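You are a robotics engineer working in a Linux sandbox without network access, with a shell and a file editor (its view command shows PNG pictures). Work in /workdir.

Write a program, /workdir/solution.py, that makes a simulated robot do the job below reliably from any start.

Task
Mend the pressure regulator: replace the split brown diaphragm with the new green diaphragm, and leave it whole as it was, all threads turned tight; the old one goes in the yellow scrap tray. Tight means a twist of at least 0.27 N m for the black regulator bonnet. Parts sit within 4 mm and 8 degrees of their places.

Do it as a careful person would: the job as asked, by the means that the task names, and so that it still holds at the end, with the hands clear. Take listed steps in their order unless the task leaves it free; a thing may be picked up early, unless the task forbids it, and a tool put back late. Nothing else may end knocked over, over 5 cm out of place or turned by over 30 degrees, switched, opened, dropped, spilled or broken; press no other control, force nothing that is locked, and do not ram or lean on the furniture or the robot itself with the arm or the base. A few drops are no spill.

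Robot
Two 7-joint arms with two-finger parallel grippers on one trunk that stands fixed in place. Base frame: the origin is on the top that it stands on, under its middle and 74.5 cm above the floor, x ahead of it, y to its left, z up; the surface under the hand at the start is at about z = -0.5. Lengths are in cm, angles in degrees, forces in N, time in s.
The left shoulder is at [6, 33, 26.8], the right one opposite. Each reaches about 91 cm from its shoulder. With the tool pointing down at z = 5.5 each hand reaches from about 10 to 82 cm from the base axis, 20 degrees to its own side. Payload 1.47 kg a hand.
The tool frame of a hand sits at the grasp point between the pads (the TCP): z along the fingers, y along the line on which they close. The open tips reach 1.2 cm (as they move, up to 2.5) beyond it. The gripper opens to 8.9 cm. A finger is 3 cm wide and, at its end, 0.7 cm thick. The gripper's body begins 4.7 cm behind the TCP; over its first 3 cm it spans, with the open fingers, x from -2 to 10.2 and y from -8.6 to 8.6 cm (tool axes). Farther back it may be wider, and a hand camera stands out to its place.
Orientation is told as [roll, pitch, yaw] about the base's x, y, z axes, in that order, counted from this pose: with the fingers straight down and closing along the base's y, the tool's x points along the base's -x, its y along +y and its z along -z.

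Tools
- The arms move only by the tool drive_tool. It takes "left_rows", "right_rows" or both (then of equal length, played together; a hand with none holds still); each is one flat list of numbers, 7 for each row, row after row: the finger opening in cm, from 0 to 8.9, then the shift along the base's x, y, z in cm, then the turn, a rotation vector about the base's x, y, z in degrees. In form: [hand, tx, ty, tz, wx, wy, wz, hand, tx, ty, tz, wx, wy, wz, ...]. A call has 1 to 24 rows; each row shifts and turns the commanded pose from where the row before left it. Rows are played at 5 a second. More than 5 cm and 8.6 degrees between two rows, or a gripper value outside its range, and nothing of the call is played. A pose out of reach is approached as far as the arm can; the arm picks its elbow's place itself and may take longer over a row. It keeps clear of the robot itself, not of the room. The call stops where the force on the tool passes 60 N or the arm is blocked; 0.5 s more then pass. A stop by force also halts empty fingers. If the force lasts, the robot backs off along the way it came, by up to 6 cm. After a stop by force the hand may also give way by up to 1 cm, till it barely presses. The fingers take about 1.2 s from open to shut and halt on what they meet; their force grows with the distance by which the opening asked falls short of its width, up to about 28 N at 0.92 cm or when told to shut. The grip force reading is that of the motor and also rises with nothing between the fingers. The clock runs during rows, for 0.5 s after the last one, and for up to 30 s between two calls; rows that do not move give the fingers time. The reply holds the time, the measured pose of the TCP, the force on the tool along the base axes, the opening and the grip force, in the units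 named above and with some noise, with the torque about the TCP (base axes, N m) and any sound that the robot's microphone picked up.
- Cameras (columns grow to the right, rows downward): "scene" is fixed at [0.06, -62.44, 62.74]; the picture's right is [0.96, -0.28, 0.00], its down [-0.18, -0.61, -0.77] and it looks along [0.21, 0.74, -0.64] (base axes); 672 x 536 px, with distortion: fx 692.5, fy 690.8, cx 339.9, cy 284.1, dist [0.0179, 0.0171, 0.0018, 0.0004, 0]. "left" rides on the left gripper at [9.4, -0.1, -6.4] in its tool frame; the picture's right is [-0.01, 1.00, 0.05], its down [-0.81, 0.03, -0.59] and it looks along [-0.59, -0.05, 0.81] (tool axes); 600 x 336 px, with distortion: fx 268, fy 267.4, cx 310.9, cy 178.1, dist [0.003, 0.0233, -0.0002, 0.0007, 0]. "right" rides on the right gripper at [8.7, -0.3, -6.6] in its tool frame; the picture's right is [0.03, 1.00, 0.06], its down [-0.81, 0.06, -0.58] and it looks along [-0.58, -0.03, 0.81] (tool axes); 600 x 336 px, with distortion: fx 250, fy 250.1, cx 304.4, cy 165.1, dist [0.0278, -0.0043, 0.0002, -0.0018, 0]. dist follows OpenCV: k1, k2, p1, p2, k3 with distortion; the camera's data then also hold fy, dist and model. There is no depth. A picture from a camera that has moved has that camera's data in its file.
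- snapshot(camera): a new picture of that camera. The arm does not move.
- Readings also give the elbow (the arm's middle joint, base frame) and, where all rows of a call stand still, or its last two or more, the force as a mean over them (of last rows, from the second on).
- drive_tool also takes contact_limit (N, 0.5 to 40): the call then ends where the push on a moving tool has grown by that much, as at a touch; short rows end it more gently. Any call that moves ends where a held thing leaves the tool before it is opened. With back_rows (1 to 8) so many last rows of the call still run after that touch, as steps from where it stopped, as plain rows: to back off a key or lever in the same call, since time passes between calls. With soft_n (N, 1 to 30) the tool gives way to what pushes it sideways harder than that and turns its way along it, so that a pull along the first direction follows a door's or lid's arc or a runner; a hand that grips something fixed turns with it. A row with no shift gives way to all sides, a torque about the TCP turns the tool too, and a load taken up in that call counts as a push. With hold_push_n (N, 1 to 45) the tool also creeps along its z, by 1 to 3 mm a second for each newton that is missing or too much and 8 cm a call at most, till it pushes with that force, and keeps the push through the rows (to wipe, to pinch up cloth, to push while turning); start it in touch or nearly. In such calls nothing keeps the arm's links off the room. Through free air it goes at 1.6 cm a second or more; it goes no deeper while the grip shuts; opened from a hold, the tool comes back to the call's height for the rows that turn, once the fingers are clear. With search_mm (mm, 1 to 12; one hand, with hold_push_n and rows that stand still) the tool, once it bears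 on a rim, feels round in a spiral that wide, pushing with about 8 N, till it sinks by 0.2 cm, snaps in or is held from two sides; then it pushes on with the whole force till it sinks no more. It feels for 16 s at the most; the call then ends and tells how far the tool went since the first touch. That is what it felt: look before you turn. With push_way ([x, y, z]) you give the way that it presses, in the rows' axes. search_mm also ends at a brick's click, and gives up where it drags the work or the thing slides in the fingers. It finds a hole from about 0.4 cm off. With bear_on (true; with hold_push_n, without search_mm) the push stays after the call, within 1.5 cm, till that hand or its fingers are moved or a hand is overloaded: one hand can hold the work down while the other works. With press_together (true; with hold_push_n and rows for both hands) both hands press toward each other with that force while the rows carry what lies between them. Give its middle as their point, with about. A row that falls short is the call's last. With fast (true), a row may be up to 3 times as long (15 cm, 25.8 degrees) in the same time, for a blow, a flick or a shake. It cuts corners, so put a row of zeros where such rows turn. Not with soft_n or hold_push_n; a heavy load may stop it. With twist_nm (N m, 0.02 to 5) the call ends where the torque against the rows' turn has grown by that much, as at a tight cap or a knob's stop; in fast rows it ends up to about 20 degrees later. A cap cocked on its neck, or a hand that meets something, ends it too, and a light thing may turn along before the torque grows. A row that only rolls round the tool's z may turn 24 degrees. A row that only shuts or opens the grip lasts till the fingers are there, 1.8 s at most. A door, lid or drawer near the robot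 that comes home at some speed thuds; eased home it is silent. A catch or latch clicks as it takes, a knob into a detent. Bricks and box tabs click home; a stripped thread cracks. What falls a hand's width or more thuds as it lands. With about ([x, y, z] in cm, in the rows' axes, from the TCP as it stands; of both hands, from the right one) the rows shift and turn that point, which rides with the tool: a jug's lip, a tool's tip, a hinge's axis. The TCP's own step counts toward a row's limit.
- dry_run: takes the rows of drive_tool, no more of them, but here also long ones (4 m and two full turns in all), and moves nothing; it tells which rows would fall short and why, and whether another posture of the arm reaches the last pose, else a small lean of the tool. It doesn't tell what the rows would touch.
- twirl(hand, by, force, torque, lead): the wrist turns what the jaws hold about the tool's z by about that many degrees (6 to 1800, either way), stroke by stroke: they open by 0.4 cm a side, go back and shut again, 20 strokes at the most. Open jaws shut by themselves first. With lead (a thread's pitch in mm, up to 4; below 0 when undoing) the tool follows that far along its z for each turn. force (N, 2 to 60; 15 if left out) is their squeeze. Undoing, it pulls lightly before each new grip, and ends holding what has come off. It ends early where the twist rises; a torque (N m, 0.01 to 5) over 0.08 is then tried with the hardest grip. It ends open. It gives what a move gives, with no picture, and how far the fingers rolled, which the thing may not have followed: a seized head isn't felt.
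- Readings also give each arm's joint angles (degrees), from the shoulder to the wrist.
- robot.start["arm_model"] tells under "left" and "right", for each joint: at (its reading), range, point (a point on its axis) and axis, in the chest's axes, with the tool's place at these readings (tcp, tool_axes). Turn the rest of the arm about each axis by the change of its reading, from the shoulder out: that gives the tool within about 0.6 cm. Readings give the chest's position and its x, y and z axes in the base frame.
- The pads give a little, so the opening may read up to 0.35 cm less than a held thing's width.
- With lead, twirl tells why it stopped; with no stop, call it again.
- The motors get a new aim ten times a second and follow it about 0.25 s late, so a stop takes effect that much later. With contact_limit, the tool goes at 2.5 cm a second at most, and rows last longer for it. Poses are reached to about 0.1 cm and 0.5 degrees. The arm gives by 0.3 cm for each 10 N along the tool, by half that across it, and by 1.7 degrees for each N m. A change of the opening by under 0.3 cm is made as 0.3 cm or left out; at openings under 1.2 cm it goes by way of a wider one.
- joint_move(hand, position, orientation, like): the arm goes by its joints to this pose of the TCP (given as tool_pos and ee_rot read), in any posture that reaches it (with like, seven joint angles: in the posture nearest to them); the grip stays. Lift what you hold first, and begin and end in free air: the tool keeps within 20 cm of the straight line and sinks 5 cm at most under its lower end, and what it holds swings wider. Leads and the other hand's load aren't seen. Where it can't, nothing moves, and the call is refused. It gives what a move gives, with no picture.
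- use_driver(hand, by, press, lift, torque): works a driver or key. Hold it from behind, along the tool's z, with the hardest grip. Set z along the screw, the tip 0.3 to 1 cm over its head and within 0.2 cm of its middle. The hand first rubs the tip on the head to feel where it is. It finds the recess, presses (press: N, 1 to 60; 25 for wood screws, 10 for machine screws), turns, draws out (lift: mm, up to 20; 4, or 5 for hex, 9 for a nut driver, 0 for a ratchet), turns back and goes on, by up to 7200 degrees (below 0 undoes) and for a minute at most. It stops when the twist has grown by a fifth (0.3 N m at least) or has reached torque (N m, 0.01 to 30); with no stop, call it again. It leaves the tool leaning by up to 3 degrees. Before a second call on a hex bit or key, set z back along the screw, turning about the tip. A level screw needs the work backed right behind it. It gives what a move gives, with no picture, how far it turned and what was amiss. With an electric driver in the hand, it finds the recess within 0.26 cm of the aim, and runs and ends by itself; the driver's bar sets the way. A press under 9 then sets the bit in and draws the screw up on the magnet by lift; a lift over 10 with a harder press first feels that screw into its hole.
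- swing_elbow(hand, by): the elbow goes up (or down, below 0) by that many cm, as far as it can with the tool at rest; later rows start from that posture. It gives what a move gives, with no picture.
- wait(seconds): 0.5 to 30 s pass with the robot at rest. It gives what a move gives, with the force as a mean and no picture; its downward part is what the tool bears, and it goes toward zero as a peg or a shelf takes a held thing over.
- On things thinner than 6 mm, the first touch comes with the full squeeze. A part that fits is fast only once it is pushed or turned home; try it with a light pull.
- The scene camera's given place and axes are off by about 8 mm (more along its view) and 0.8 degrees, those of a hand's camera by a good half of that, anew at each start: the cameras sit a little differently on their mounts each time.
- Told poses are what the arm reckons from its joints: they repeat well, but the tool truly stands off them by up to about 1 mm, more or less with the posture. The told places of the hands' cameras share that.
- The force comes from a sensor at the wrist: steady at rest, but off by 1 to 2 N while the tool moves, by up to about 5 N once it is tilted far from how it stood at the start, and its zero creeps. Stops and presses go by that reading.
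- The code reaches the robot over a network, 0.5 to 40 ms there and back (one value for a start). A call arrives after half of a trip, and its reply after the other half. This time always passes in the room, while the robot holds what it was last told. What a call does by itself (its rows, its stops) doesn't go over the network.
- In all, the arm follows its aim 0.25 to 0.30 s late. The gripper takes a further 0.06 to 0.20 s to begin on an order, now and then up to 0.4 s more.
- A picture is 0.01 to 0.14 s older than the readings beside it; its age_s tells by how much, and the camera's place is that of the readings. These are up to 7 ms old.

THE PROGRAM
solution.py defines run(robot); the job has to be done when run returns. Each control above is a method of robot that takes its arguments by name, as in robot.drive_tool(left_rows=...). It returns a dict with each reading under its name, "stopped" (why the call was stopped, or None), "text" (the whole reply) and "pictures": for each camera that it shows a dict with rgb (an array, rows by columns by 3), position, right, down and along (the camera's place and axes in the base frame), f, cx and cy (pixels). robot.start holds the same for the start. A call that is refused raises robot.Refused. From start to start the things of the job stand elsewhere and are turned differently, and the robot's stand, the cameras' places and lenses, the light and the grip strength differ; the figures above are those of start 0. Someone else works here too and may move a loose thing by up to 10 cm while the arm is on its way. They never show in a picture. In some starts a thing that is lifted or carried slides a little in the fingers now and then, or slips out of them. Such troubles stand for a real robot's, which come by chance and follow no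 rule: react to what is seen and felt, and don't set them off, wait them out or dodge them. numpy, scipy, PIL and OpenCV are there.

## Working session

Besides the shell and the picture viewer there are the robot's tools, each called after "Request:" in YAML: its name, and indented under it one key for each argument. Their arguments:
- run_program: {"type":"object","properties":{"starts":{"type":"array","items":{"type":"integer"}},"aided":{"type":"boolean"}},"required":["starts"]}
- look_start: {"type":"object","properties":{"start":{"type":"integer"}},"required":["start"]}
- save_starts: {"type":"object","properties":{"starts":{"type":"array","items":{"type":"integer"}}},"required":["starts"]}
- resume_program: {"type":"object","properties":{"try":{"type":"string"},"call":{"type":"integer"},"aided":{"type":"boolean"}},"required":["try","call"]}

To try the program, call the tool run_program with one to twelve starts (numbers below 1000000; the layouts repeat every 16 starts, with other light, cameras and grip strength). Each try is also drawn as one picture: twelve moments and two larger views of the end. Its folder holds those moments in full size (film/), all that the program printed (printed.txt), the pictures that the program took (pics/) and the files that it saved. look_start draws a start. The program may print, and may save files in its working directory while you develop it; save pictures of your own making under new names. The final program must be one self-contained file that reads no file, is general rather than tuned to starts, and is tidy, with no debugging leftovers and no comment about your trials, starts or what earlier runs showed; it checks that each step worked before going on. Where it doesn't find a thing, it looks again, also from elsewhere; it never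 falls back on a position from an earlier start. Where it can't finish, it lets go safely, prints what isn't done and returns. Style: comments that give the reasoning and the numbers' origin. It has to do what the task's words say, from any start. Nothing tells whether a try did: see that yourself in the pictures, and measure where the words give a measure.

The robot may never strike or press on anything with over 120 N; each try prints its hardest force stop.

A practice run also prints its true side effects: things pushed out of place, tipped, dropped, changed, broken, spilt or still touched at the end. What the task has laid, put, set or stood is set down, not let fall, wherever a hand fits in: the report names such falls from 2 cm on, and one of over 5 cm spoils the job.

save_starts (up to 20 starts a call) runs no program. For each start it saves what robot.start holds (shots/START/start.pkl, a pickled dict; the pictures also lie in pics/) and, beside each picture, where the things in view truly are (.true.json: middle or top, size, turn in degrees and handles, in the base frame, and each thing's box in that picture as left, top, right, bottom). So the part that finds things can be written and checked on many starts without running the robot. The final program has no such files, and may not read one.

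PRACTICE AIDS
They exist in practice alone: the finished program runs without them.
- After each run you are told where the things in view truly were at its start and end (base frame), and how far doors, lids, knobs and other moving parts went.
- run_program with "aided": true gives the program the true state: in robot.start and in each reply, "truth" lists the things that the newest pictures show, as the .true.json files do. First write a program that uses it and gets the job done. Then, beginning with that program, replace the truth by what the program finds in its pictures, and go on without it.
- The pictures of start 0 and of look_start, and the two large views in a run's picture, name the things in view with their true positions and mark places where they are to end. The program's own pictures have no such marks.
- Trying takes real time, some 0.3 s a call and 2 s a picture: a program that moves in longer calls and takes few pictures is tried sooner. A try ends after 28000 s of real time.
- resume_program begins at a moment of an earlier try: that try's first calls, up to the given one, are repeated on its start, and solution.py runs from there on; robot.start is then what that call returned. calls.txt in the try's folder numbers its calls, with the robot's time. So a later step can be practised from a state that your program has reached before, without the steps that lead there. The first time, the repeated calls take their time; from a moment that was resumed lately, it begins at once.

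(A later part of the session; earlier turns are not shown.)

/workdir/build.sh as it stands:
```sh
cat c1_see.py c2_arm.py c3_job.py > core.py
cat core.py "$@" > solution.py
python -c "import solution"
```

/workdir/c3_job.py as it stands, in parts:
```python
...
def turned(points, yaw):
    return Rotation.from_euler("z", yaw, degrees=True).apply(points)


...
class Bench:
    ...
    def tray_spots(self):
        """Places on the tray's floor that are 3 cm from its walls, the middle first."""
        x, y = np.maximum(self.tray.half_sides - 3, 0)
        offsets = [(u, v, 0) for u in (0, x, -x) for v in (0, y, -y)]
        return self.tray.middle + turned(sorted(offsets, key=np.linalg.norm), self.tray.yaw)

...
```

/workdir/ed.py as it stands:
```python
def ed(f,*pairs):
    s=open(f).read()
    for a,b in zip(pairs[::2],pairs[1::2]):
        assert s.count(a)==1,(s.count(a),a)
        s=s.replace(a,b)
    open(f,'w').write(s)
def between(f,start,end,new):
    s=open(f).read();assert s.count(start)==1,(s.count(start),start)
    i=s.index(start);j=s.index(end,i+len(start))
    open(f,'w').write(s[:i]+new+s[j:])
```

```bash
cd /workdir && for r in runs/030_start67 runs/031_start83 runs/033_start99 runs/027_start51 runs/025_start35; do [ -d $r ] && awk '/take => <old/{n=0;on=1} /dry l/{n++} on&&/touch =>/{print FILENAME,n,$0;on=0}' $r/log.txt | sed 's/  */ /g; s/goal.*gap//' | cut -c1-170; done; awk '/take => <old/{on=1} on&&/dry l/' runs/033_start99/log.txt | head -74 | sed 's/.*(row [0-9]*: //; s/; another.*//; s/; no clear.*//' | sort | uniq -c | sort -rn | head -14
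```

```text
runs/030_start67/log.txt 0 380.9 #332 touch => True St([ 15.28 -16.83 2.68] y30 p0)  1.09 J [ 108. -81. -84. 179. -84. 81. -104.]
runs/031_start83/log.txt 0 382.4 #340 touch => True St([ 15.26 -17.04 2.81] y30 p0)  1.09 J [ 101. -57. -71. 180. -71. 57. -109.]
runs/033_start99/log.txt 77 384.2 #400 touch => True St([ 33.14 -11.31 7.53] y-22 p0)  1.08 J [ 23. -7. 16. 153. 4. 34. -123.]
runs/033_start99/log.txt 16 433.6 #459 touch => True St([ 15.26 -16.78 2.57] y30 p-0)  1.12 J [ 106. -68. -80. 179. -80. 68. -105.]
runs/027_start51/log.txt 0 398.5 #338 touch => True St([ 15.35 -16.52 2.8 ] y30 p0)  1.12 J [ 105. -61. -75. 179. -75. 61. -107.]
runs/025_start35/log.txt 0 340.4 #276 touch => True St([ 15.38 -16.09 2.53] y31 p0)  1.11 J [ 106. -55. -74. 178. -73. 55. -106.]
     56 the arm would meet the robot's body; short by 2.4 cm and 0.0 degrees
      5 the arm would meet the robot's body; short by 7.2 cm and 0.0 degrees
      3 the arm would meet the robot's body; short by 7.3 cm and 0.0 degrees
      2 the arm would meet the robot's body; short by 9.8 cm and 0.0 degrees
      2 the arm would meet the robot's body; short by 7.0 cm and 0.0 degrees
      2 the arm would meet the robot's body; short by 1.2 cm and 0.0 degrees
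      2 joint 4, 7 at its end (1 is at the shoulder); short by 5.5 cm and 0.0 degrees
      1 the arm would meet the robot's body; short by 8.5 cm and 0.0 degrees
      1 the arm would meet the robot's body; short by 8.4 cm and 0.0 degrees
```

```bash
cd /workdir && python - <<'E'
from ed import *
between('c3_job.py','    def tray_spots(self):','    def in_tray','''    def tray_spots(self):
        """The middle of the tray's floor, then places round it that are still well off the walls."""
        shares = np.array([(u, v, 0) for u, v in product((0, 0.3, -0.3), repeat=2)])
        return self.tray.middle + turned(shares * [*self.tray.half_sides, 0], self.tray.yaw)

''')
E
sh build.sh debug.py; cp core.py bak/core_034.py
```

```text
(no output)
```

Request:
run_program:
  starts: [99,106,107,108,109,110,111,112,113,114,115,116]
  aided: true

```text
start 99: the program ran to its end; ended at 792 s after 687 calls; force stops 0; side effects: none; picture: runs/034_start99/film.png
truly, at the start (base frame, cm): new green diaphragm middle [13.7, -2.1, -0.1], turned -147.0 degrees; black regulator bonnet middle [33.3, -11.3, 7.7], turned -91.0 degrees; red adjusting cap middle [33.3, -11.3, 11.3], turned -91.0 degrees; yellow scrap tray top [15.2, -16.7, -0.4], turned 147.0 degrees; regulator leaflet middle [54.3, -19.9, 12.0], turned -95.0 degrees; yellow scrap tray middle [15.2, -16.7, 0.2], turned 147.0 degrees
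truly, at the end (base frame, cm): new green diaphragm middle [33.3, -11.3, 5.3], turned 146.0 degrees; black regulator bonnet middle [33.3, -11.3, 7.7], turned -79.0 degrees; red adjusting cap middle [33.3, -11.3, 11.3], turned -79.0 degrees; split brown diaphragm middle [15.0, -17.0, 0.3], turned -40.0 degrees; yellow scrap tray top [15.2, -16.6, -0.4], turned 147.0 degrees; regulator leaflet middle [54.3, -19.9, 12.0], turned -95.0 degrees
The regulator is mended and the old diaphragm is in the tray.

start 106: the program ran to its end; ended at 788 s after 701 calls; force stops 0; side effects: none; picture: runs/034_start106/film.png
truly, at the start (base frame, cm): new green diaphragm middle [22.0, -10.4, 0.7], turned -105.0 degrees; black regulator bonnet middle [30.7, 14.1, 8.3], turned -97.0 degrees; red adjusting cap middle [30.7, 14.1, 11.9], turned -97.0 degrees; yellow scrap tray top [34.2, -7.4, 0.4], turned -84.0 degrees; yellow scrap tray middle [34.2, -7.4, 1.0], turned -84.0 degrees; regulator leaflet middle [53.7, 11.0, 13.2], turned -99.0 degrees; red hose plug middle [35.7, 49.6, 0.7], turned -97.0 degrees
truly, at the end (base frame, cm): new green diaphragm middle [30.7, 14.1, 6.0], turned -98.0 degrees; black regulator bonnet middle [30.7, 14.1, 8.3], turned 98.0 degrees; red adjusting cap middle [30.7, 14.1, 11.9], turned 98.0 degrees; split brown diaphragm middle [34.2, -7.4, 1.1], turned -117.0 degrees; yellow scrap tray top [34.2, -7.3, 0.4], turned -84.0 degrees
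The regulator is mended and the old diaphragm is in the tray.

start 107: the program ran to its end; ended at 783 s after 661 calls; force stops 0; side effects: none; picture: runs/034_start107/film.png
truly, at the start (base frame, cm): new green diaphragm middle [39.1, -25.8, 0.4], turned 118.0 degrees; black regulator bonnet middle [29.6, -29.7, 8.3], turned -94.0 degrees; red adjusting cap middle [29.6, -29.7, 12.1], turned -94.0 degrees; yellow scrap tray top [26.4, -47.8, -0.1], turned -172.0 degrees; yellow scrap tray middle [26.4, -47.8, 0.6], turned -172.0 degrees; red hose plug middle [28.7, 8.6, 0.3], turned -96.0 degrees; regulator leaflet middle [53.7, -25.4, 12.9], turned -92.0 degrees
truly, at the end (base frame, cm): black regulator bonnet middle [29.6, -29.7, 8.3], turned 60.0 degrees; red adjusting cap middle [29.6, -29.7, 12.1], turned 60.0 degrees; split brown diaphragm middle [26.5, -47.8, 0.7], turned -137.0 degrees; yellow scrap tray top [26.5, -47.9, -0.1], turned -172.0 degrees; regulator leaflet middle [53.7, -25.4, 12.9], turned -92.0 degrees; yellow scrap tray middle [26.5, -47.9, 0.6], turned -172.0 degrees
The regulator is mended and the old diaphragm is in the tray.

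start 108: the program ran to its end; ended at 823 s after 733 calls; force stops 0; side effects: none; picture: runs/034_start108/film.png
truly, at the start (base frame, cm): new green diaphragm middle [43.8, -24.9, 0.2], turned 60.0 degrees; black regulator bonnet middle [35.8, -23.6, 8.2], turned -89.0 degrees; red adjusting cap middle [35.8, -23.6, 12.0], turned -89.0 degrees; yellow scrap tray top [37.8, -42.5, -0.3], turned -76.0 degrees; yellow scrap tray middle [37.8, -42.5, 0.4], turned -76.0 degrees; regulator leaflet middle [59.7, -25.4, 12.7], turned -88.0 degrees
truly, at the end (base frame, cm): black regulator bonnet middle [35.8, -23.6, 8.2], turned 95.0 degrees; red adjusting cap middle [35.8, -23.6, 12.0], turned 95.0 degrees; split brown diaphragm middle [38.0, -42.6, 0.6], turned 177.0 degrees; yellow scrap tray top [37.9, -42.5, -0.3], turned -76.0 degrees; yellow scrap tray middle [37.9, -42.5, 0.4], turned -76.0 degrees; regulator leaflet middle [59.7, -25.4, 12.7], turned -88.0 degrees
Trying again: the spring has moved
The regulator is mended and the old diaphragm is in the tray.

start 109: the program ran to its end; ended at 933 s after 1018 calls; force stops 0; side effects: none; picture: runs/034_start109/film.png
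truly, at the start (base frame, cm): new green diaphragm middle [5.9, -16.7, 0.7], turned -144.0 degrees; black regulator bonnet middle [22.2, 15.5, 9.1], turned -85.0 degrees; red adjusting cap middle [22.2, 15.5, 13.1], turned -85.0 degrees; yellow scrap tray top [28.2, 3.1, 0.2], turned 179.0 degrees; regulator leaflet middle [39.3, 30.0, 12.7], turned -88.0 degrees; yellow scrap tray middle [28.2, 3.1, 0.8], turned 179.0 degrees
truly, at the end (base frame, cm): new green diaphragm middle [22.3, 15.4, 6.5], turned -88.0 degrees; black regulator bonnet middle [22.2, 15.5, 9.1], turned 33.0 degrees; red adjusting cap middle [22.2, 15.5, 13.1], turned 33.0 degrees; yellow scrap tray top [28.2, 3.0, 0.2], turned 179.0 degrees
The regulator is mended and the old diaphragm is in the tray.

start 110: the program ran to its end; ended at 824 s after 717 calls; force stops 0; side effects: none; picture: runs/034_start110/film.png
truly, at the start (base frame, cm): new green diaphragm middle [43.2, -12.3, 0.6], turned 53.0 degrees; black regulator bonnet middle [22.2, 9.9, 8.5], turned -93.0 degrees; red adjusting cap middle [22.2, 9.9, 12.2], turned -93.0 degrees; yellow scrap tray top [21.9, -7.6, 0.2], turned 78.0 degrees; regulator leaflet middle [48.0, 15.3, 13.9], turned -92.0 degrees; yellow scrap tray middle [21.9, -7.6, 0.9], turned 78.0 degrees; red hose plug middle [20.7, 50.4, 0.5], turned -117.0 degrees
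truly, at the end (base frame, cm): black regulator bonnet middle [22.2, 9.9, 8.5], turned -9.0 degrees; red adjusting cap middle [22.2, 9.9, 12.2], turned -9.0 degrees; split brown diaphragm middle [22.1, -7.7, 1.0], turned -106.0 degrees; yellow scrap tray top [21.9, -7.6, 0.2], turned 78.0 degrees
The regulator is mended and the old diaphragm is in the tray.

start 111: the program ran to its end; ended at 759 s after 669 calls; force stops 0; side effects: none; picture: runs/034_start111/film.png
truly, at the start (base frame, cm): new green diaphragm middle [30.1, 20.5, 0.1], turned -178.0 degrees; black regulator bonnet middle [31.3, 0.2, 8.3], turned -89.0 degrees; red adjusting cap middle [31.3, 0.2, 12.2], turned -89.0 degrees; yellow scrap tray top [30.8, -23.4, -0.4], turned -47.0 degrees; regulator leaflet middle [55.3, -0.6, 12.1], turned -88.0 degrees; yellow scrap tray middle [30.8, -23.4, 0.3], turned -47.0 degrees
truly, at the end (base frame, cm): new green diaphragm middle [31.3, 0.2, 5.8], turned 169.0 degrees; black regulator bonnet middle [31.3, 0.2, 8.3], turned 118.0 degrees; red adjusting cap middle [31.3, 0.2, 12.2], turned 118.0 degrees; split brown diaphragm middle [31.1, -23.4, 0.5], turned -177.0 degrees; yellow scrap tray top [30.8, -23.4, -0.4], turned -47.0 degrees; yellow scrap tray middle [30.8, -23.4, 0.3], turned -47.0 degrees
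The regulator is mended and the old diaphragm is in the tray.

start 112: the program ran to its end; ended at 769 s after 684 calls; force stops 0; side effects: none; picture: runs/034_start112/film.png
truly, at the start (base frame, cm): new green diaphragm middle [14.7, 1.9, 0.3], turned -161.0 degrees; black regulator bonnet middle [29.2, 6.2, 7.9], turned -89.0 degrees; red adjusting cap middle [29.2, 6.2, 11.5], turned -89.0 degrees; yellow scrap tray top [27.6, -7.2, -0.1], turned -18.0 degrees; regulator leaflet middle [52.1, 1.2, 12.8], turned -86.0 degrees; yellow scrap tray middle [27.6, -7.2, 0.7], turned -18.0 degrees; red hose plug middle [31.0, 47.6, 0.2], turned -54.0 degrees; red air hose middle [20.5, 44.6, -0.1]
truly, at the end (base frame, cm): new green diaphragm middle [29.2, 6.2, 5.6], turned -118.0 degrees; black regulator bonnet middle [29.2, 6.2, 7.9], turned 151.0 degrees; red adjusting cap middle [29.2, 6.2, 11.5], turned 151.0 degrees; yellow scrap tray top [27.6, -7.2, -0.1], turned -18.0 degrees
The regulator is mended and the old diaphragm is in the tray.

start 113: the program ran to its end; ended at 793 s after 699 calls; force stops 0; side effects: none; picture: runs/034_start113/film.png
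truly, at the start (base frame, cm): new green diaphragm middle [26.2, -14.2, -0.1], turned 40.0 degrees; black regulator bonnet middle [20.8, 14.4, 7.9], turned -86.0 degrees; red adjusting cap middle [20.8, 14.4, 11.6], turned -86.0 degrees; yellow scrap tray top [17.3, -2.1, -0.5], turned -81.0 degrees; regulator leaflet middle [44.1, 16.4, 12.8], turned -86.0 degrees
truly, at the end (base frame, cm): new green diaphragm middle [20.7, 14.5, 5.4], turned 70.0 degrees; black regulator bonnet middle [20.8, 14.4, 7.9], turned 106.0 degrees; red adjusting cap middle [20.8, 14.4, 11.6], turned 106.0 degrees; split brown diaphragm middle [17.4, -2.0, 0.3], turned -59.0 degrees; yellow scrap tray top [17.3, -2.1, -0.5], turned -81.0 degrees
The regulator is mended and the old diaphragm is in the tray.

start 114: the program ran to its end; ended at 66 s after 64 calls; force stops 0; side effects: none; picture: runs/034_start114/film.png
truly, at the start (base frame, cm): new green diaphragm middle [49.8, -16.7, 0.4], turned 175.0 degrees; black regulator bonnet middle [26.3, 11.0, 8.8], turned -83.0 degrees; red adjusting cap middle [26.3, 11.0, 12.8], turned -83.0 degrees; yellow scrap tray top [12.3, 2.9, 0.0], turned 82.0 degrees; regulator leaflet middle [50.9, 9.4, 13.0], turned -83.0 degrees; red hose plug middle [25.7, 49.8, 0.3], turned -82.0 degrees
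truly, at the end (base frame, cm): new green diaphragm middle [49.8, -16.7, 0.4], turned 175.0 degrees; black regulator bonnet middle [26.3, 11.0, 8.8], turned -83.0 degrees; yellow scrap tray top [12.3, 2.9, 0.0], turned 82.0 degrees; red hose plug middle [25.4, 56.4, 0.3], turned -81.0 degrees; red hose plug middle [25.7, 49.8, 0.3], turned -82.0 degrees; yellow hose plug middle [20.6, 65.2, 0.3], turned -83.0 degrees; red air hose middle [15.9, 51.9, -0.1]; yellow hose plug middle [19.9, 71.1, 0.3], turned -84.0 degrees; hose chart middle [44.5, 83.5, 12.6], turned -83.0 degrees; yellow air hose middle [10.6, 67.1, -0.1]
Looking again: the regulator, the tray and the new diaphragm were not all found
Stopped: the regulator, the tray and the new diaphragm were not all found. Not in place or not tight: old diap

start 115: the program ran to its end; ended at 746 s after 663 calls; force stops 0; side effects: none; picture: runs/034_start115/film.png
truly, at the start (base frame, cm): new green diaphragm middle [13.7, -2.1, -0.1], turned -147.0 degrees; black regulator bonnet middle [33.3, -11.3, 7.7], turned -91.0 degrees; red adjusting cap middle [33.3, -11.3, 11.3], turned -91.0 degrees; regulator leaflet middle [54.3, -19.9, 12.0], turned -95.0 degrees; yellow scrap tray middle [15.2, -16.7, 0.2], turned 147.0 degrees
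truly, at the end (base frame, cm): new green diaphragm middle [33.3, -11.3, 5.3], turned 145.0 degrees; black regulator bonnet middle [33.3, -11.3, 7.7], turned -75.0 degrees; red adjusting cap middle [33.3, -11.3, 11.3], turned -75.0 degrees; yellow scrap tray top [15.2, -16.6, -0.4], turned 147.0 degrees; regulator leaflet middle [54.3, -19.9, 12.0], turned -95.0 degrees
The regulator is mended and the old diaphragm is in the tray.

start 116: the program ran to its end; ended at 759 s after 900 calls; force stops 0; side effects: none; picture: runs/034_start116/film.png
truly, at the start (base frame, cm): new green diaphragm middle [22.0, -26.3, 0.6], turned 161.0 degrees; black regulator bonnet middle [37.5, -22.9, 8.3], turned -89.0 degrees; red adjusting cap middle [37.5, -22.9, 11.9], turned -89.0 degrees; yellow scrap tray top [44.3, -41.8, 0.3], turned -75.0 degrees; red hose plug middle [36.8, 23.6, 0.6], turned -90.0 degrees; regulator leaflet middle [63.2, -31.4, 12.5], turned -88.0 degrees; yellow scrap tray middle [44.3, -41.8, 0.9], turned -75.0 degrees; red hose plug middle [36.7, 28.5, 0.6], turned -96.0 degrees
truly, at the end (base frame, cm): black regulator bonnet middle [37.5, -22.9, 8.3], turned 135.0 degrees; red adjusting cap middle [37.5, -22.9, 11.9], turned 135.0 degrees; split brown diaphragm middle [44.5, -41.8, 1.0], turned -120.0 degrees; yellow scrap tray top [44.3, -41.8, 0.3], turned -75.0 degrees; yellow scrap tray middle [44.3, -41.8, 0.9], turned -75.0 degrees; regulator leaflet middle [63.2, -31.4, 12.5], turned -88.0 degrees
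The regulator is mended and the old diaphragm is in the tray.
```

```bash
cd /workdir && ls && wc -l c1_see.py c2_arm.py c3_job.py && cat dv.py && cat t28.py && cat build.sh
```

```text
aided1.py
bak
build.sh
c1_see.py
c2_arm.py
c3_job.py
cal.pkl
chaos.py
chk.py
core.py
cv.py
debug.py
dev.py
discs.pkl
dv.py
e1.py
e2.py
e3.py
e4.py
e5.py
e6.py
ed.py
ev.py
fallen.pkl
held.pkl
lastv.py
lay.py
lg.sh
lib0.py
lib1.py
locs.pkl
mk.py
mk2.py
mont.py
p1.py
p2.py
p3.py
p4.py
p5.py
pairs.pkl
pics
probe.py
runs
seats.pkl
sh.py
shots
solution.py
start0
t1.py
t10.py
t11.py
t12.py
t13.py
t14.py
t15.py
t16.py
t17.py
t18.py
t19.py
t2.py
t20.py
t21.py
t22.py
t23.py
t24.py
t25.py
t26.py
t27.py
t28.py
t29.py
t3.py
t30.py
t31.py
t32.py
t33.py
t4.py
t5.py
t6.py
t7.py
t8.py
t9.py
tf.py
th.py
tp.out
tp.py
tv.py
v.py
vis0.py
white.pkl
  495 c1_see.py
  223 c2_arm.py
  984 c3_job.py
 1702 total
import pickle,glob,sys,numpy as np
from PIL import Image,ImageDraw
from sh import load,sheet
from core import *
def view(x): return View(x['pic'],x['err'],x['white'])
def img(v,sc=1,label='',over=(),gain=1.2,crop=None):
    i=Image.fromarray(np.clip(v.rgb*gain,0,255).astype(np.uint8));i=i.resize((int(i.width*sc),int(i.height*sc)),Image.BICUBIC);D=ImageDraw.Draw(i)
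    for P in over:
        for x,y in (v.pixels(P)+.5)*sc: D.rectangle((x-.5,y-.5,x,y),fill=(0,255,255))
    if crop is not None:
        u,w=v.pixels(crop[0])*sc;r=crop[1]*sc;i=i.crop((int(u-r),int(w-r),int(u-r)+int(2*r),int(w-r)+int(2*r)))
    i=i.rotate(180);ImageDraw.Draw(i).text((2,2),label,fill=(255,255,0));return i
if __name__=='__main__':
    S=load(sys.argv[1]);sheet([img(view(S[int(n)]),float(sys.argv[3]),n+' '+S[int(n)]['tag']) for n in sys.argv[4:]],int(sys.argv[2]))
from dv import *
import re
np.set_printoptions(precision=1,suppress=True)
for r in sorted(glob.glob('runs/0[23]*')):
    if int(r[5:8])<25: continue
    l=[l for l in open(r+'/log.txt') if 'survey =>' in l]
    if not l: print(r,'none');continue
    old=np.array(re.findall(r'\[(.*?)\]',l[0])[-1].split(),float)
    S=load(r[5:]);d=find_disc([view(s) for s in S[:8]],-.5)
    if d is None or apart(d,old)>1: print(r,old,d)
print('done')
cat c1_see.py c2_arm.py c3_job.py > core.py
cat core.py "$@" > solution.py
python -c "import solution"
```

```bash
cd /workdir && cat c1_see.py
```

```text
"""Replace the diaphragm of a pressure regulator.

The regulator is a stack of round parts on one upright axis: diaphragm, slip
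ring, spring, spring seat with its thrust bearing, and the screwed bonnet with
its red cap. One arm takes the stack down onto the mat, lays the old diaphragm
in the tray and builds the stack up again on the new one.

Each step is chosen from where the parts were last seen, so a part that slips or
is moved by someone is simply found again and dealt with from where it lies.

Lengths are in cm, angles in degrees, forces in N and twists in N m.
"""
from collections import namedtuple
from contextlib import suppress
from functools import cached_property, partial
from itertools import islice, product

import cv2
import numpy as np
from scipy import ndimage
from scipy.optimize import least_squares, minimize
from scipy.spatial import Delaunay, cKDTree
from scipy.spatial.transform import Rotation

UP = np.array([0.0, 0.0, 1.0])


class Snag(Exception):
    """A step did not work out. After another look it may be tried again."""


def unit(v):
    return v / np.linalg.norm(v, axis=-1, keepdims=True)


def wrap(angle):
    return (angle + 180) % 360 - 180


def sin(angle):
    return np.sin(np.radians(angle))


def cos(angle):
    return np.cos(np.radians(angle))


def heading(v):
    return np.degrees(np.arctan2(v[1], v[0]))


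def tilt(axis):
    return np.degrees(np.arccos(np.clip(axis[2], -1, 1)))


def direction(towards, tilted=90):
    return np.array([sin(tilted) * cos(towards), sin(tilted) * sin(towards), cos(tilted)])


def apart(a, b):
    """Distance as seen from above."""
    return np.linalg.norm(np.asarray(a)[..., :2] - np.asarray(b)[..., :2], axis=-1)


def at_height(point, z):
    return np.array([point[0], point[1], z], float)


def frame(axis, towards=(0.6, 0.7, 0.3)):
    """Rows x, y, z of a frame with z along the axis and x on the side of `towards`."""
    y = unit(np.cross(axis, towards) + 1e-9)
    return np.array([np.cross(y, axis), y, axis])


def circle(radius, z, spacing):
    angles = np.linspace(0, 360, int(2 * np.pi * radius / spacing) + 4, endpoint=False)
    return np.c_[radius * cos(angles), radius * sin(angles), np.full(len(angles), z)]


def block(x, y, z, spacing=0.4):
    """Points that fill the box with these three ranges."""
    axes = [np.linspace(a, b, int((b - a) / spacing) + 2) for a, b in (x, y, z)]
    return np.stack(np.meshgrid(*axes), -1).reshape(-1, 3)


# ------------------------------------------------------------------ pictures

# Colours as regions of a = ln(R/G), b = ln(G/B), which shadows leave alone. With
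# the white balanced, (a, b) is near (1.05, 0.15) for the cap, (-0.75, 0.35) for
# the green rubber, (0.3, 0.3) for the brown, (0.2, 1.05) for spring and tray and
# (0.1, 0.4) for brass. The limits lie about half way to grey.
COLOURS = {
    "red": lambda a, b: (a > 0.55) & (b < 0.7 * a),
    "green": lambda a, b: (a < -0.25) & (b - a > 0.55) & (b > 0),
    "brown": lambda a, b: (a > 0.13) & (a < 0.7) & (a > 0.55 * b) & (b > 0.05),
    "yellow": lambda a, b: (b > 0.55) & (abs(a - 0.18 * b) < 0.2),
    "brass": lambda a, b: (b > 0.17) & (b < 0.75) & (abs(a - 0.2 * b) < 0.15),
    "grey": lambda a, b: (abs(a - 0.03) < 0.14) & (abs(b - 0.06) < 0.2),
    "black": lambda a, b: (abs(a) < 0.2) & (abs(b) < 0.2),
}


class View:
    """One picture, freed of distortion, and the camera that took it."""

    def __init__(self, picture, error=np.zeros(6), white=np.ones(3)):
        self.focal = np.array([picture["f"], picture.get("fy", picture["f"])], float)
        self.centre = np.array([picture["cx"], picture["cy"]], float)
        self.size = np.array(picture["rgb"].shape[1::-1])
        lens = np.vstack([np.c_[np.diag(self.focal), self.centre], UP])
        maps = cv2.initUndistortRectifyMap(
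            lens, np.array(picture.get("dist", np.zeros(5)), float), None, lens,
            tuple(self.size), cv2.CV_32FC1)
        self.rgb = cv2.remap(np.float32(picture["rgb"] / white), *maps, cv2.INTER_LINEAR,
                             borderMode=cv2.BORDER_REPLICATE)
        self.told_eye = np.array(picture["position"], float)
        self.told_axes = np.array([picture[k] for k in ("right", "down", "along")], float)
        self.correct(error)
        self.masks = {}

    def correct(self, error):
        """Allow for the camera's mounting error: a shift and a turn in its own axes."""
        self.eye = self.told_eye + error[:3] @ self.told_axes
        self.axes = Rotation.from_rotvec(error[3:], degrees=True).as_matrix() @ self.told_axes
        return self

    def pixels(self, points):
        q = (points - self.eye) @ self.axes.T
        return q[..., :2] / np.maximum(q[..., 2:], 0.1) * self.focal + self.centre

    def shows(self, points, margin=0):
        px = self.pixels(points)
        return ((px >= margin) & (px <= self.size - 1 - margin)).all(-1)

    def rays(self, px):
        return unit((px - self.centre) / self.focal @ self.axes[:2] + self.axes[2])

    def on_level(self, px, z):
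        ray = self.rays(px)
        return self.eye + ray * (z - self.eye[2]) / ray[..., 2:]

    def pixels_per_cm(self, point):
        return self.focal[0] / max((point - self.eye) @ self.axes[2], 1)

    def sample(self, image, points):
        """The image's values where the points fall; 0 outside of it."""
        return ndimage.map_coordinates(
            image, np.moveaxis(self.pixels(points)[..., ::-1], -1, 0), order=1)

    @cached_property
    def hues(self):
        """The two log ratios that COLOURS is made of; the 3 calms the grain of black."""
        r, g, b = cv2.split(np.log(cv2.GaussianBlur(self.rgb, (0, 0), 0.8) + 3))
        return r - g, g - b

    @cached_property
    def pale(self):
        """Clearly lighter than the surroundings, which tells white and steel from black."""
        grey = np.uint8(self.rgb.mean(2).clip(0, 255))
        return grey > 1.15 * cv2.medianBlur(grey, 41) + 4

    @cached_property
    def dark(self):
        return self.rgb[..., 1] < 0.6 * self.rgb.mean()

    def mask(self, colour):
        if colour not in self.masks:
            mask = COLOURS[colour](*self.hues)
            if colour == "grey":
                mask &= self.pale
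            elif colour == "black":
                mask &= self.dark
            elif colour == "brass":  # the blurred border of anything yellow has the same hue
                cores = cv2.erode(np.uint8(self.mask("yellow")), np.ones((7, 7)))
                mask &= cv2.dilate(cores, np.ones((11, 11))) == 0
            self.masks[colour] = mask
        return self.masks[colour]

    def forget_unchanged(self, colour, earlier, table):
        """Keep of a colour only what was not yet there in an earlier picture from this place."""
        ground = self.on_level(np.indices(self.size).T, table)
        before = np.dstack([earlier.sample(channel, ground) for channel in cv2.split(earlier.rgb)])
        change = cv2.GaussianBlur(np.log((self.rgb + 10) / (before + 10)), (0, 0), 1.2)
        change -= cv2.blur(change, (61, 61))  # exposure and the arms' shadows change widely
        self.masks[colour] = self.mask(colour) & ndimage.binary_dilation(abs(change).max(2) > 0.15)

    def blobs(self, colour):
        """(middle, length, breadth), in pixels, of each patch of this colour."""
        mask = cv2.morphologyEx(np.uint8(self.mask(colour)), cv2.MORPH_CLOSE, np.ones((3, 3)))
        rims, family = cv2.findContours(mask, cv2.RETR_CCOMP, cv2.CHAIN_APPROX_SIMPLE)
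        boxes = [cv2.minAreaRect(rim) for i, rim in enumerate(rims) if family[0, i, 3] < 0]
        return [(np.array(middle), max(sides) + 1, min(sides) + 1)
                for middle, sides, _ in boxes if min(sides) >= 2]

    @cached_property
    def edges(self):
        """Edges as complex numbers: the angle is twice the gradient's, so that light on
        dark and dark on light count alike, and the size is near 1 on any edge that
        stands out of the grain, whatever the light."""
        image = cv2.GaussianBlur(self.rgb, (0, 0), 0.7)
        grey = image.mean(2, keepdims=True)
        image = grey + 2 * (image - grey)  # a change of colour says more than one of shade
        slope = cv2.Sobel(image, cv2.CV_32F, 1, 0) + 1j * cv2.Sobel(image, cv2.CV_32F, 0, 1)
        power = np.float32((abs(slope) ** 2).sum(2))
        strongest = cv2.dilate(power, np.ones((5, 5)))
        return np.complex64((slope ** 2).sum(2) / (strongest + 6 * np.median(power) + 1))

    @cached_property
    def soft_edges(self):
        """Blurred edges, which draw in an outline from a few pixels off."""
        return 2 * ndimage.gaussian_filter(self.edges, 1.8)

    def trace(self, points, tangents):
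        """For each point of an outline, the weight that makes an edge along it count +1."""
        along = (self.pixels(points + 0.01 * tangents) - self.pixels(points)) @ [1, 1j]
        weights = -np.conj(along ** 2) / (abs(along) + 1e-12)
        return weights / abs(weights).sum()

    def match(self, points, tangents):
        """Roughly the share of an outline that lies on edges; near 0 on clutter."""
        return float((self.sample(self.edges, points) * self.trace(points, tangents)).real.sum())

    def slide(self, points, tangents, reach, soft=False):
        """The shift in pixels, up to `reach` each way, that suits an outline best, and its match."""
        reach = int(reach) + 1
        edges = np.pad(self.soft_edges if soft else self.edges, 2 * reach)
        shown = self.shows(points, -reach)
        total = np.zeros((2 * reach + 1,) * 2, np.complex64)
        for (u, v), weight in zip(np.int32(self.pixels(points[shown]).round()),
                                  np.complex64(self.trace(points, tangents)[shown])):
            total += weight * edges[v + reach:v + 3 * reach + 1, u + reach:u + 3 * reach + 1]
        row, column = np.unravel_index(total.real.argmax(), total.shape)
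        return np.array([column, row]) - reach, float(total.real.max())


def crossing(views, pixels, near):
    """The point nearest to one ray from each view; `near` settles what they leave open."""
    left, right = 1e-3 * np.eye(3), 1e-3 * near
    for view, px in zip(views, pixels):
        across = np.eye(3) - np.outer(view.rays(px), view.rays(px))
        left, right = left + across, right + across @ view.eye
    return np.linalg.solve(left, right)


# --------------------------------------------------------------------- parts

# A part's pose is the middle of its underside and the direction of its axis.
Pose = namedtuple("Pose", "foot axis")

# The parts' forms, measured in close pictures of a regulator whose cap tops out at 12.8 cm.
# All lengths scale with that height.
#   tiers       (top, lower radius, upper radius) from the foot up
#   bore        radius of the hole through it
#   paints      each tier's colour, where it has a telling one
#   patch       the colour that it is spotted by, that colour's height on it, and its size
#   seat        height of its foot above the table when it is in its place
#   grips       (width, opening to ask, lowest, highest): where the pads may hold it, the first
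#               from above, the last when it has fallen over. 0.9 under the width is the full
#               squeeze; there is less of it where the jaws would bite on a narrower cap or
#               bearing if the part slid down, and where they would fold up the rubber.
#   rests       the tilts at which it lies still on a flat top
#   good_match  between what the part matches by in plain view and what clutter reaches
Form = namedtuple("Form", "tiers bore paints patch seat grips rests good_match")
DIAPHRAGM = Form(
    tiers=[(0.25, 1.83, 1.83), (0.35, 1.02, 1.02), (1.45, 0.55, 0.55)], bore=0,
    paints=["green", "brass", "brass"], patch=("green", 0.25, 3.6), seat=5.3,
    grips=[(1.1, 0.25, 0.6, 1.5), (3.68, 3.15, 0, 0.25)], rests=(0, 137, 180), good_match=0.42)
FORMS = {
    "old diaphragm": DIAPHRAGM._replace(
        paints=["brown", "brass", "brass"], patch=("brown", 0.25, 3.6)),
    "new diaphragm": DIAPHRAGM,
    "slip ring": Form(
        tiers=[(1.05, 1.82, 1.82)], bore=1.44,
        paints=["grey"], patch=("grey", 0.7, 3.6), seat=5.5,
        grips=[(3.68, 2.75, 0.4, 1.0)], rests=(0, 90), good_match=0.5),
    "spring": Form(
        tiers=[(3.2, 0.92, 0.92)], bore=0.61,
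        paints=["yellow"], patch=("yellow", 1.6, 3.0), seat=5.65,
        grips=[(1.92, 1.0, 1.65, 3.3), (1.92, 1.0, 1.4, 2.6)], rests=(0, 90), good_match=0.45),
    "spring seat": Form(
        tiers=[(0.65, 0.55, 0.55), (1.35, 1.12, 1.12), (1.62, 0.92, 0.92), (1.88, 0.92, 0.92),
               (2.15, 0.92, 0.92), (3.4, 0.35, 0.35)], bore=0,
        paints=["brass", "brass", None, None, None, "brass"], patch=("brass", 1.6, 2.3), seat=8.4,
        grips=[(2.24, 1.84, 0.7, 1.4)], rests=(0, 49, 103), good_match=0.3),
    "bonnet": Form(
        tiers=[(2.0, 2.45, 2.45), (2.9, 2.45, 1.74), (6.3, 1.74, 1.74), (8.12, 1.35, 1.35)], bore=0,
        paints=["black", "black", "black", "red"], patch=("red", 7.3, 2.9), seat=4.7,
        grips=[(3.5, 2.75, 3.9, 6.3)], rests=(0, 99), good_match=0.42),
}
# The cap on its own. Its edge is chamfered, so the outline ends just under its top.
CAP = Form(tiers=[(1.8, 1.35, 1.35)], bore=0, paints=["red"], patch=("red", 1.0, 2.9), seat=11.02,
           grips=[], rests=(0,), good_match=0.65)


def best_of(fits):
    """Of (match, pose) pairs, the one that matches best."""
    return max(fits, key=lambda fit: fit[0])


class Part:
    """A solid of revolution, and where it was last seen."""

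    def __init__(self, name, form, scale):
        self.name, self.paints, self.colour = name, form.paints, form.patch[0]
        self.rests, self.good_match = form.rests, form.good_match
        tiers = scale * np.array(form.tiers)
        self.tiers = np.c_[np.r_[0, tiers[:-1, 0]], tiers]
        self.height, self.radius = tiers[-1, 0], tiers[:, 1].max()
        self.bore, self.seat = scale * form.bore, scale * form.seat
        self.patch_height, self.patch_size = scale * np.array(form.patch[1:])
        self.grips = scale * np.array(form.grips)
        self.profile = self.tiers[:, :2].ravel(), self.tiers[:, 2:].ravel()
        rims = set(zip(*self.profile))
        if self.bore:
            rims |= {(0, self.bore), (self.height, self.bore)}
        self.rims = np.vstack([circle(r, z, 0.2) for z, r in sorted(rims)])
        self.tier_rims = [np.vstack([circle(lower, bottom, 0.3), circle(upper, top, 0.3)])
                          for bottom, top, lower, upper in self.tiers]
        self.pose = None

    def middle(self, pose=None):
        foot, axis = pose or self.pose
        return foot + axis * self.height / 2

    def around(self, middle, axis):
        """The pose with this middle. Either end of a plain tube serves as its foot."""
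        if self.bore and axis[2] < 0:
            axis = -axis
        return Pose(middle - axis * self.height / 2, axis)

    def surface(self, pose):
        heights = np.linspace(0, self.height, int(self.height / 0.4) + 2)
        rings = [circle(np.interp(z, *self.profile), z, 0.4) for z in heights]
        return pose.foot + np.vstack(rings + [self.rims]) @ frame(pose.axis)

    def top(self):
        return self.surface(self.pose)[:, 2].max()

    def outline(self, pose, view):
        """Points on the rims and flanks that the camera sees, with their tangents."""
        axes = frame(pose.axis, view.eye - pose.foot)
        eye = axes @ (view.eye - pose.foot)
        points, tangents = [self.rims], [unit(np.cross(UP, self.rims))]
        for bottom, top, lower, upper in self.tiers:
            slope = (upper - lower) / (top - bottom)
            x = (lower + slope * (eye[2] - bottom)) / max(eye[0], 1e-6)  # where sight grazes it
            if abs(x) < 1:
                z = np.arange(bottom + 0.1, top, 0.2)
                r = lower + slope * (z - bottom)
                for y in np.sqrt(1 - x * x) * np.array([1, -1]):
                    points.append(np.c_[r * x, r * y, z])
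                    tangents.append(np.tile([slope * x, slope * y, 1], (len(z), 1)))
        points, tangents = np.vstack(points), np.vstack(tangents)
        steps = np.geomspace(0.08, self.height + 2 * self.radius, 28)[:, None]
        sight = points[:, None] + unit(eye - points)[:, None] * steps
        r = np.hypot(sight[..., 0], sight[..., 1])
        hidden = ((r > self.bore) & (r < np.interp(sight[..., 2], *self.profile, 0, 0) - 0.01)).any(1)
        return pose.foot + points[~hidden] @ axes, tangents[~hidden] @ axes

    def match(self, pose, view):
        """How well the picture shows the part in this pose, by its edges and its colours."""
        edges, colours = view.match(*self.outline(pose, view)), self.overlap(pose, view)[1]
        return np.sqrt(max(edges, 0) * max(colours, 0))

    def overlap(self, pose, view, reach=0):
        """The shift in pixels, up to `reach` each way, at which the part's painted silhouette
        covers its colours in the picture best, and how well: 1 is all of them and no more."""
        middle, axes = self.middle(pose), frame(pose.axis)
        margin = int(0.5 * view.pixels_per_cm(middle)) + 1
        half = int(margin * (2.3 * np.hypot(self.radius, self.height / 2) + 1))

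        def draw(canvas, points, value):
            px = view.pixels(pose.foot + points @ axes) - view.pixels(middle) + half
            return cv2.fillConvexPoly(canvas, cv2.convexHull(np.int32(px.round())), value)

        canvas = np.zeros((2 * half + 1,) * 2, np.uint8)
        from_eye = abs(self.tiers[:, :2].mean(1) - (view.eye - pose.foot) @ pose.axis)
        for k in np.argsort(-from_eye):
            draw(canvas, self.tier_rims[k], 1 + self.paints.index(self.paints[k]))
        whole = canvas > 0
        if self.bore:
            mouths = [draw(0 * canvas, circle(self.bore, z, 0.3), 1) for z in (0, self.height)]
            canvas[np.logical_and(*mouths)] = 0
        agreement = 1  # over the colours, a geometric mean by area: none of them may be missing
        for colour in filter(None, set(self.paints)):
            drawn = np.float32(canvas == 1 + self.paints.index(colour))
            around = np.maximum(cv2.dilate(drawn, np.ones((3, 3)), iterations=margin), whole)
            seen = cv2.getRectSubPix(np.uint8(view.mask(colour)), (2 * (half + int(reach)) + 1,) * 2,
                                     tuple(view.pixels(middle)), patchType=cv2.CV_32F)
            shared = cv2.matchTemplate(seen, drawn, cv2.TM_CCORR)
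            total = drawn.sum() + cv2.matchTemplate(seen, around, cv2.TM_CCORR)
            share = drawn.sum() / max(np.count_nonzero(canvas), 1)
            agreement *= np.maximum(2 * shared / (total + 1), 0.01) ** share
        _, best, _, where = cv2.minMaxLoc(agreement)
        return np.array(where) - int(reach), best

    def slide(self, pose, views, reach, by="edges"):
        """Shift a pose by up to `reach` to where it fits best in each view, going by
        "edges", "soft edges" or "colours"."""
        middle, pixels = self.middle(pose), []
        for view in views:
            span = reach * view.pixels_per_cm(middle)
            shift, _ = (self.overlap(pose, view, span) if by == "colours" else
                        view.slide(*self.outline(pose, view), span, by == "soft edges"))
            pixels.append(view.pixels(middle) + shift)
        if len(views) == 1:
            return self.around(views[0].on_level(pixels[0], middle[2]), pose.axis)
        return self.around(crossing(views, pixels, middle), pose.axis)

    def refine(self, pose, views, shifts=np.eye(3), turns=np.zeros((0, 3))):
        """Fit a nearly right pose to a fraction of a pixel, moving it along `shifts` and about
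        `turns` only. Returns the match in the poorest view, and the pose."""
        turns = turns / max(self.radius, self.height / 2)
        for soft in (True, False, False) if len(turns) else (False, False):
            middle = self.middle(pose)
            outlines = [self.outline(pose, view) for view in views]
            weights = [view.trace(*outline) for view, outline in zip(views, outlines)]

            def motion(x):
                return x[:len(shifts)] @ shifts, cv2.Rodrigues(x[len(shifts):] @ turns)[0]

            def misfit(x):
                shift, turn = motion(x)
                return -sum(
                    (weight @ view.sample(view.soft_edges if soft else view.edges,
                                          (points - middle) @ turn.T + middle + shift)).real
                    for view, (points, _), weight in zip(views, outlines, weights))

            count = len(shifts) + len(turns)
            simplex = np.eye(count + 1, count, -1) * (0.2 if soft else 0.08)
            best = minimize(misfit, simplex[0], method="Nelder-Mead",
                            options={"initial_simplex": simplex, "xatol": 0.005, "fatol": 0.002})
            shift, turn = motion(best.x)
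            pose = self.around(middle + shift, turn @ pose.axis)
        return min(self.match(pose, view) for view in views), pose

    def fit_any_way_up(self, patch, views, possible):
        """The best match and pose for a part whose coloured patch is near this point. Its
        colours tell the rough pose, even on shiny metal; its edges tell the exact one."""
        def overlap(pose):
            return np.mean([self.overlap(pose, view)[1] for view in views])

        axes = [direction(towards, tilted) for tilted in range(0, 91 if self.bore else 181, 18)
                for towards in np.linspace(0, 360, int(20 * sin(tilted)) + 1, endpoint=False)]
        poses = [self.slide(Pose(patch - axis * self.patch_height, axis), views, 1.6, "colours")
                 for axis in axes]
        guesses = poses[:1]  # upright, and the best few that differ by 30 degrees or more
        for pose in sorted(poses, key=overlap, reverse=True):
            if len(guesses) < 7 and all(pose.axis @ guess.axis < cos(30) for guess in guesses[1:]):
                guesses.append(pose)
        fits = [self.refine(self.slide(pose, views, 0.3), views, turns=frame(pose.axis)[:2])
                for pose in guesses]
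        return max((fit for fit in fits if possible(fit[1])), default=(0, poses[0]),
                   key=lambda fit: fit[0] + overlap(fit[1]))

    def locate(self, pose, views, possible):
        """The best match and pose for a part that is thought to be within 1.5 cm of this one.
        `possible` tells whether it can be in a pose at all."""
        starts = [self.slide(pose, views, 1.5),
                  self.slide(self.slide(pose, views, 1.5, "colours"), views, 0.3)]
        match, fitted = self.refine(best_of(self.refine(start, views) for start in starts)[1],
                                    views, turns=frame(pose.axis)[:2])
        if match < self.good_match + 0.17 or tilt(fitted.axis) > 10:
            patch = pose.foot + pose.axis * self.patch_height
            match, fitted = best_of([(match, fitted), self.fit_any_way_up(patch, views, possible)])
        # The tilt is the least sure thing about a fit, so one that the part can rest at
        # is taken wherever it suits the pictures nearly as well.
        rest = min(self.rests, key=lambda rest: abs(tilt(fitted.axis) - rest))
        resting = self.around(self.middle(fitted), direction(heading(fitted.axis), rest))
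        resting = self.refine(self.slide(resting, views, 0.3), views, turns=UP[None])
        match, fitted = resting if resting[0] > 0.88 * match else (match, fitted)
        return match * possible(fitted), fitted

    def leads(self, views, heights, slack):
        """Places where patches of this part's colour and size line up between the views,
        to within `slack`, best agreed first."""
        sightings = []
        for i, view in enumerate(views):
            for (px, length, breadth), z in product(view.blobs(self.colour), heights):
                point = view.on_level(px, z)
                size = self.patch_size * view.pixels_per_cm(point)
                if 0.5 * size < length < 1.9 * size and breadth > 0.12 * size:
                    sightings.append((i, point, view.rays(px)))
        if not sightings:
            return []
        source, points, rays = map(np.array, zip(*sightings))
        votes = -1e-3 * points[:, 2]  # of equals the lowest: things lie on the table
        for i in set(source):
            misses = np.cross((points - views[i].eye)[:, None], np.unique(rays[source == i], axis=0))
            votes += np.exp(-(misses ** 2).sum(-1).min(1) / slack ** 2)
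        leads = []
        for k in np.argsort(-votes):
            if all(np.linalg.norm(np.cross(lead - points[k], rays[k])) > 1.5 for _, lead in leads):
                leads.append((votes[k], points[k]))
        return leads
```

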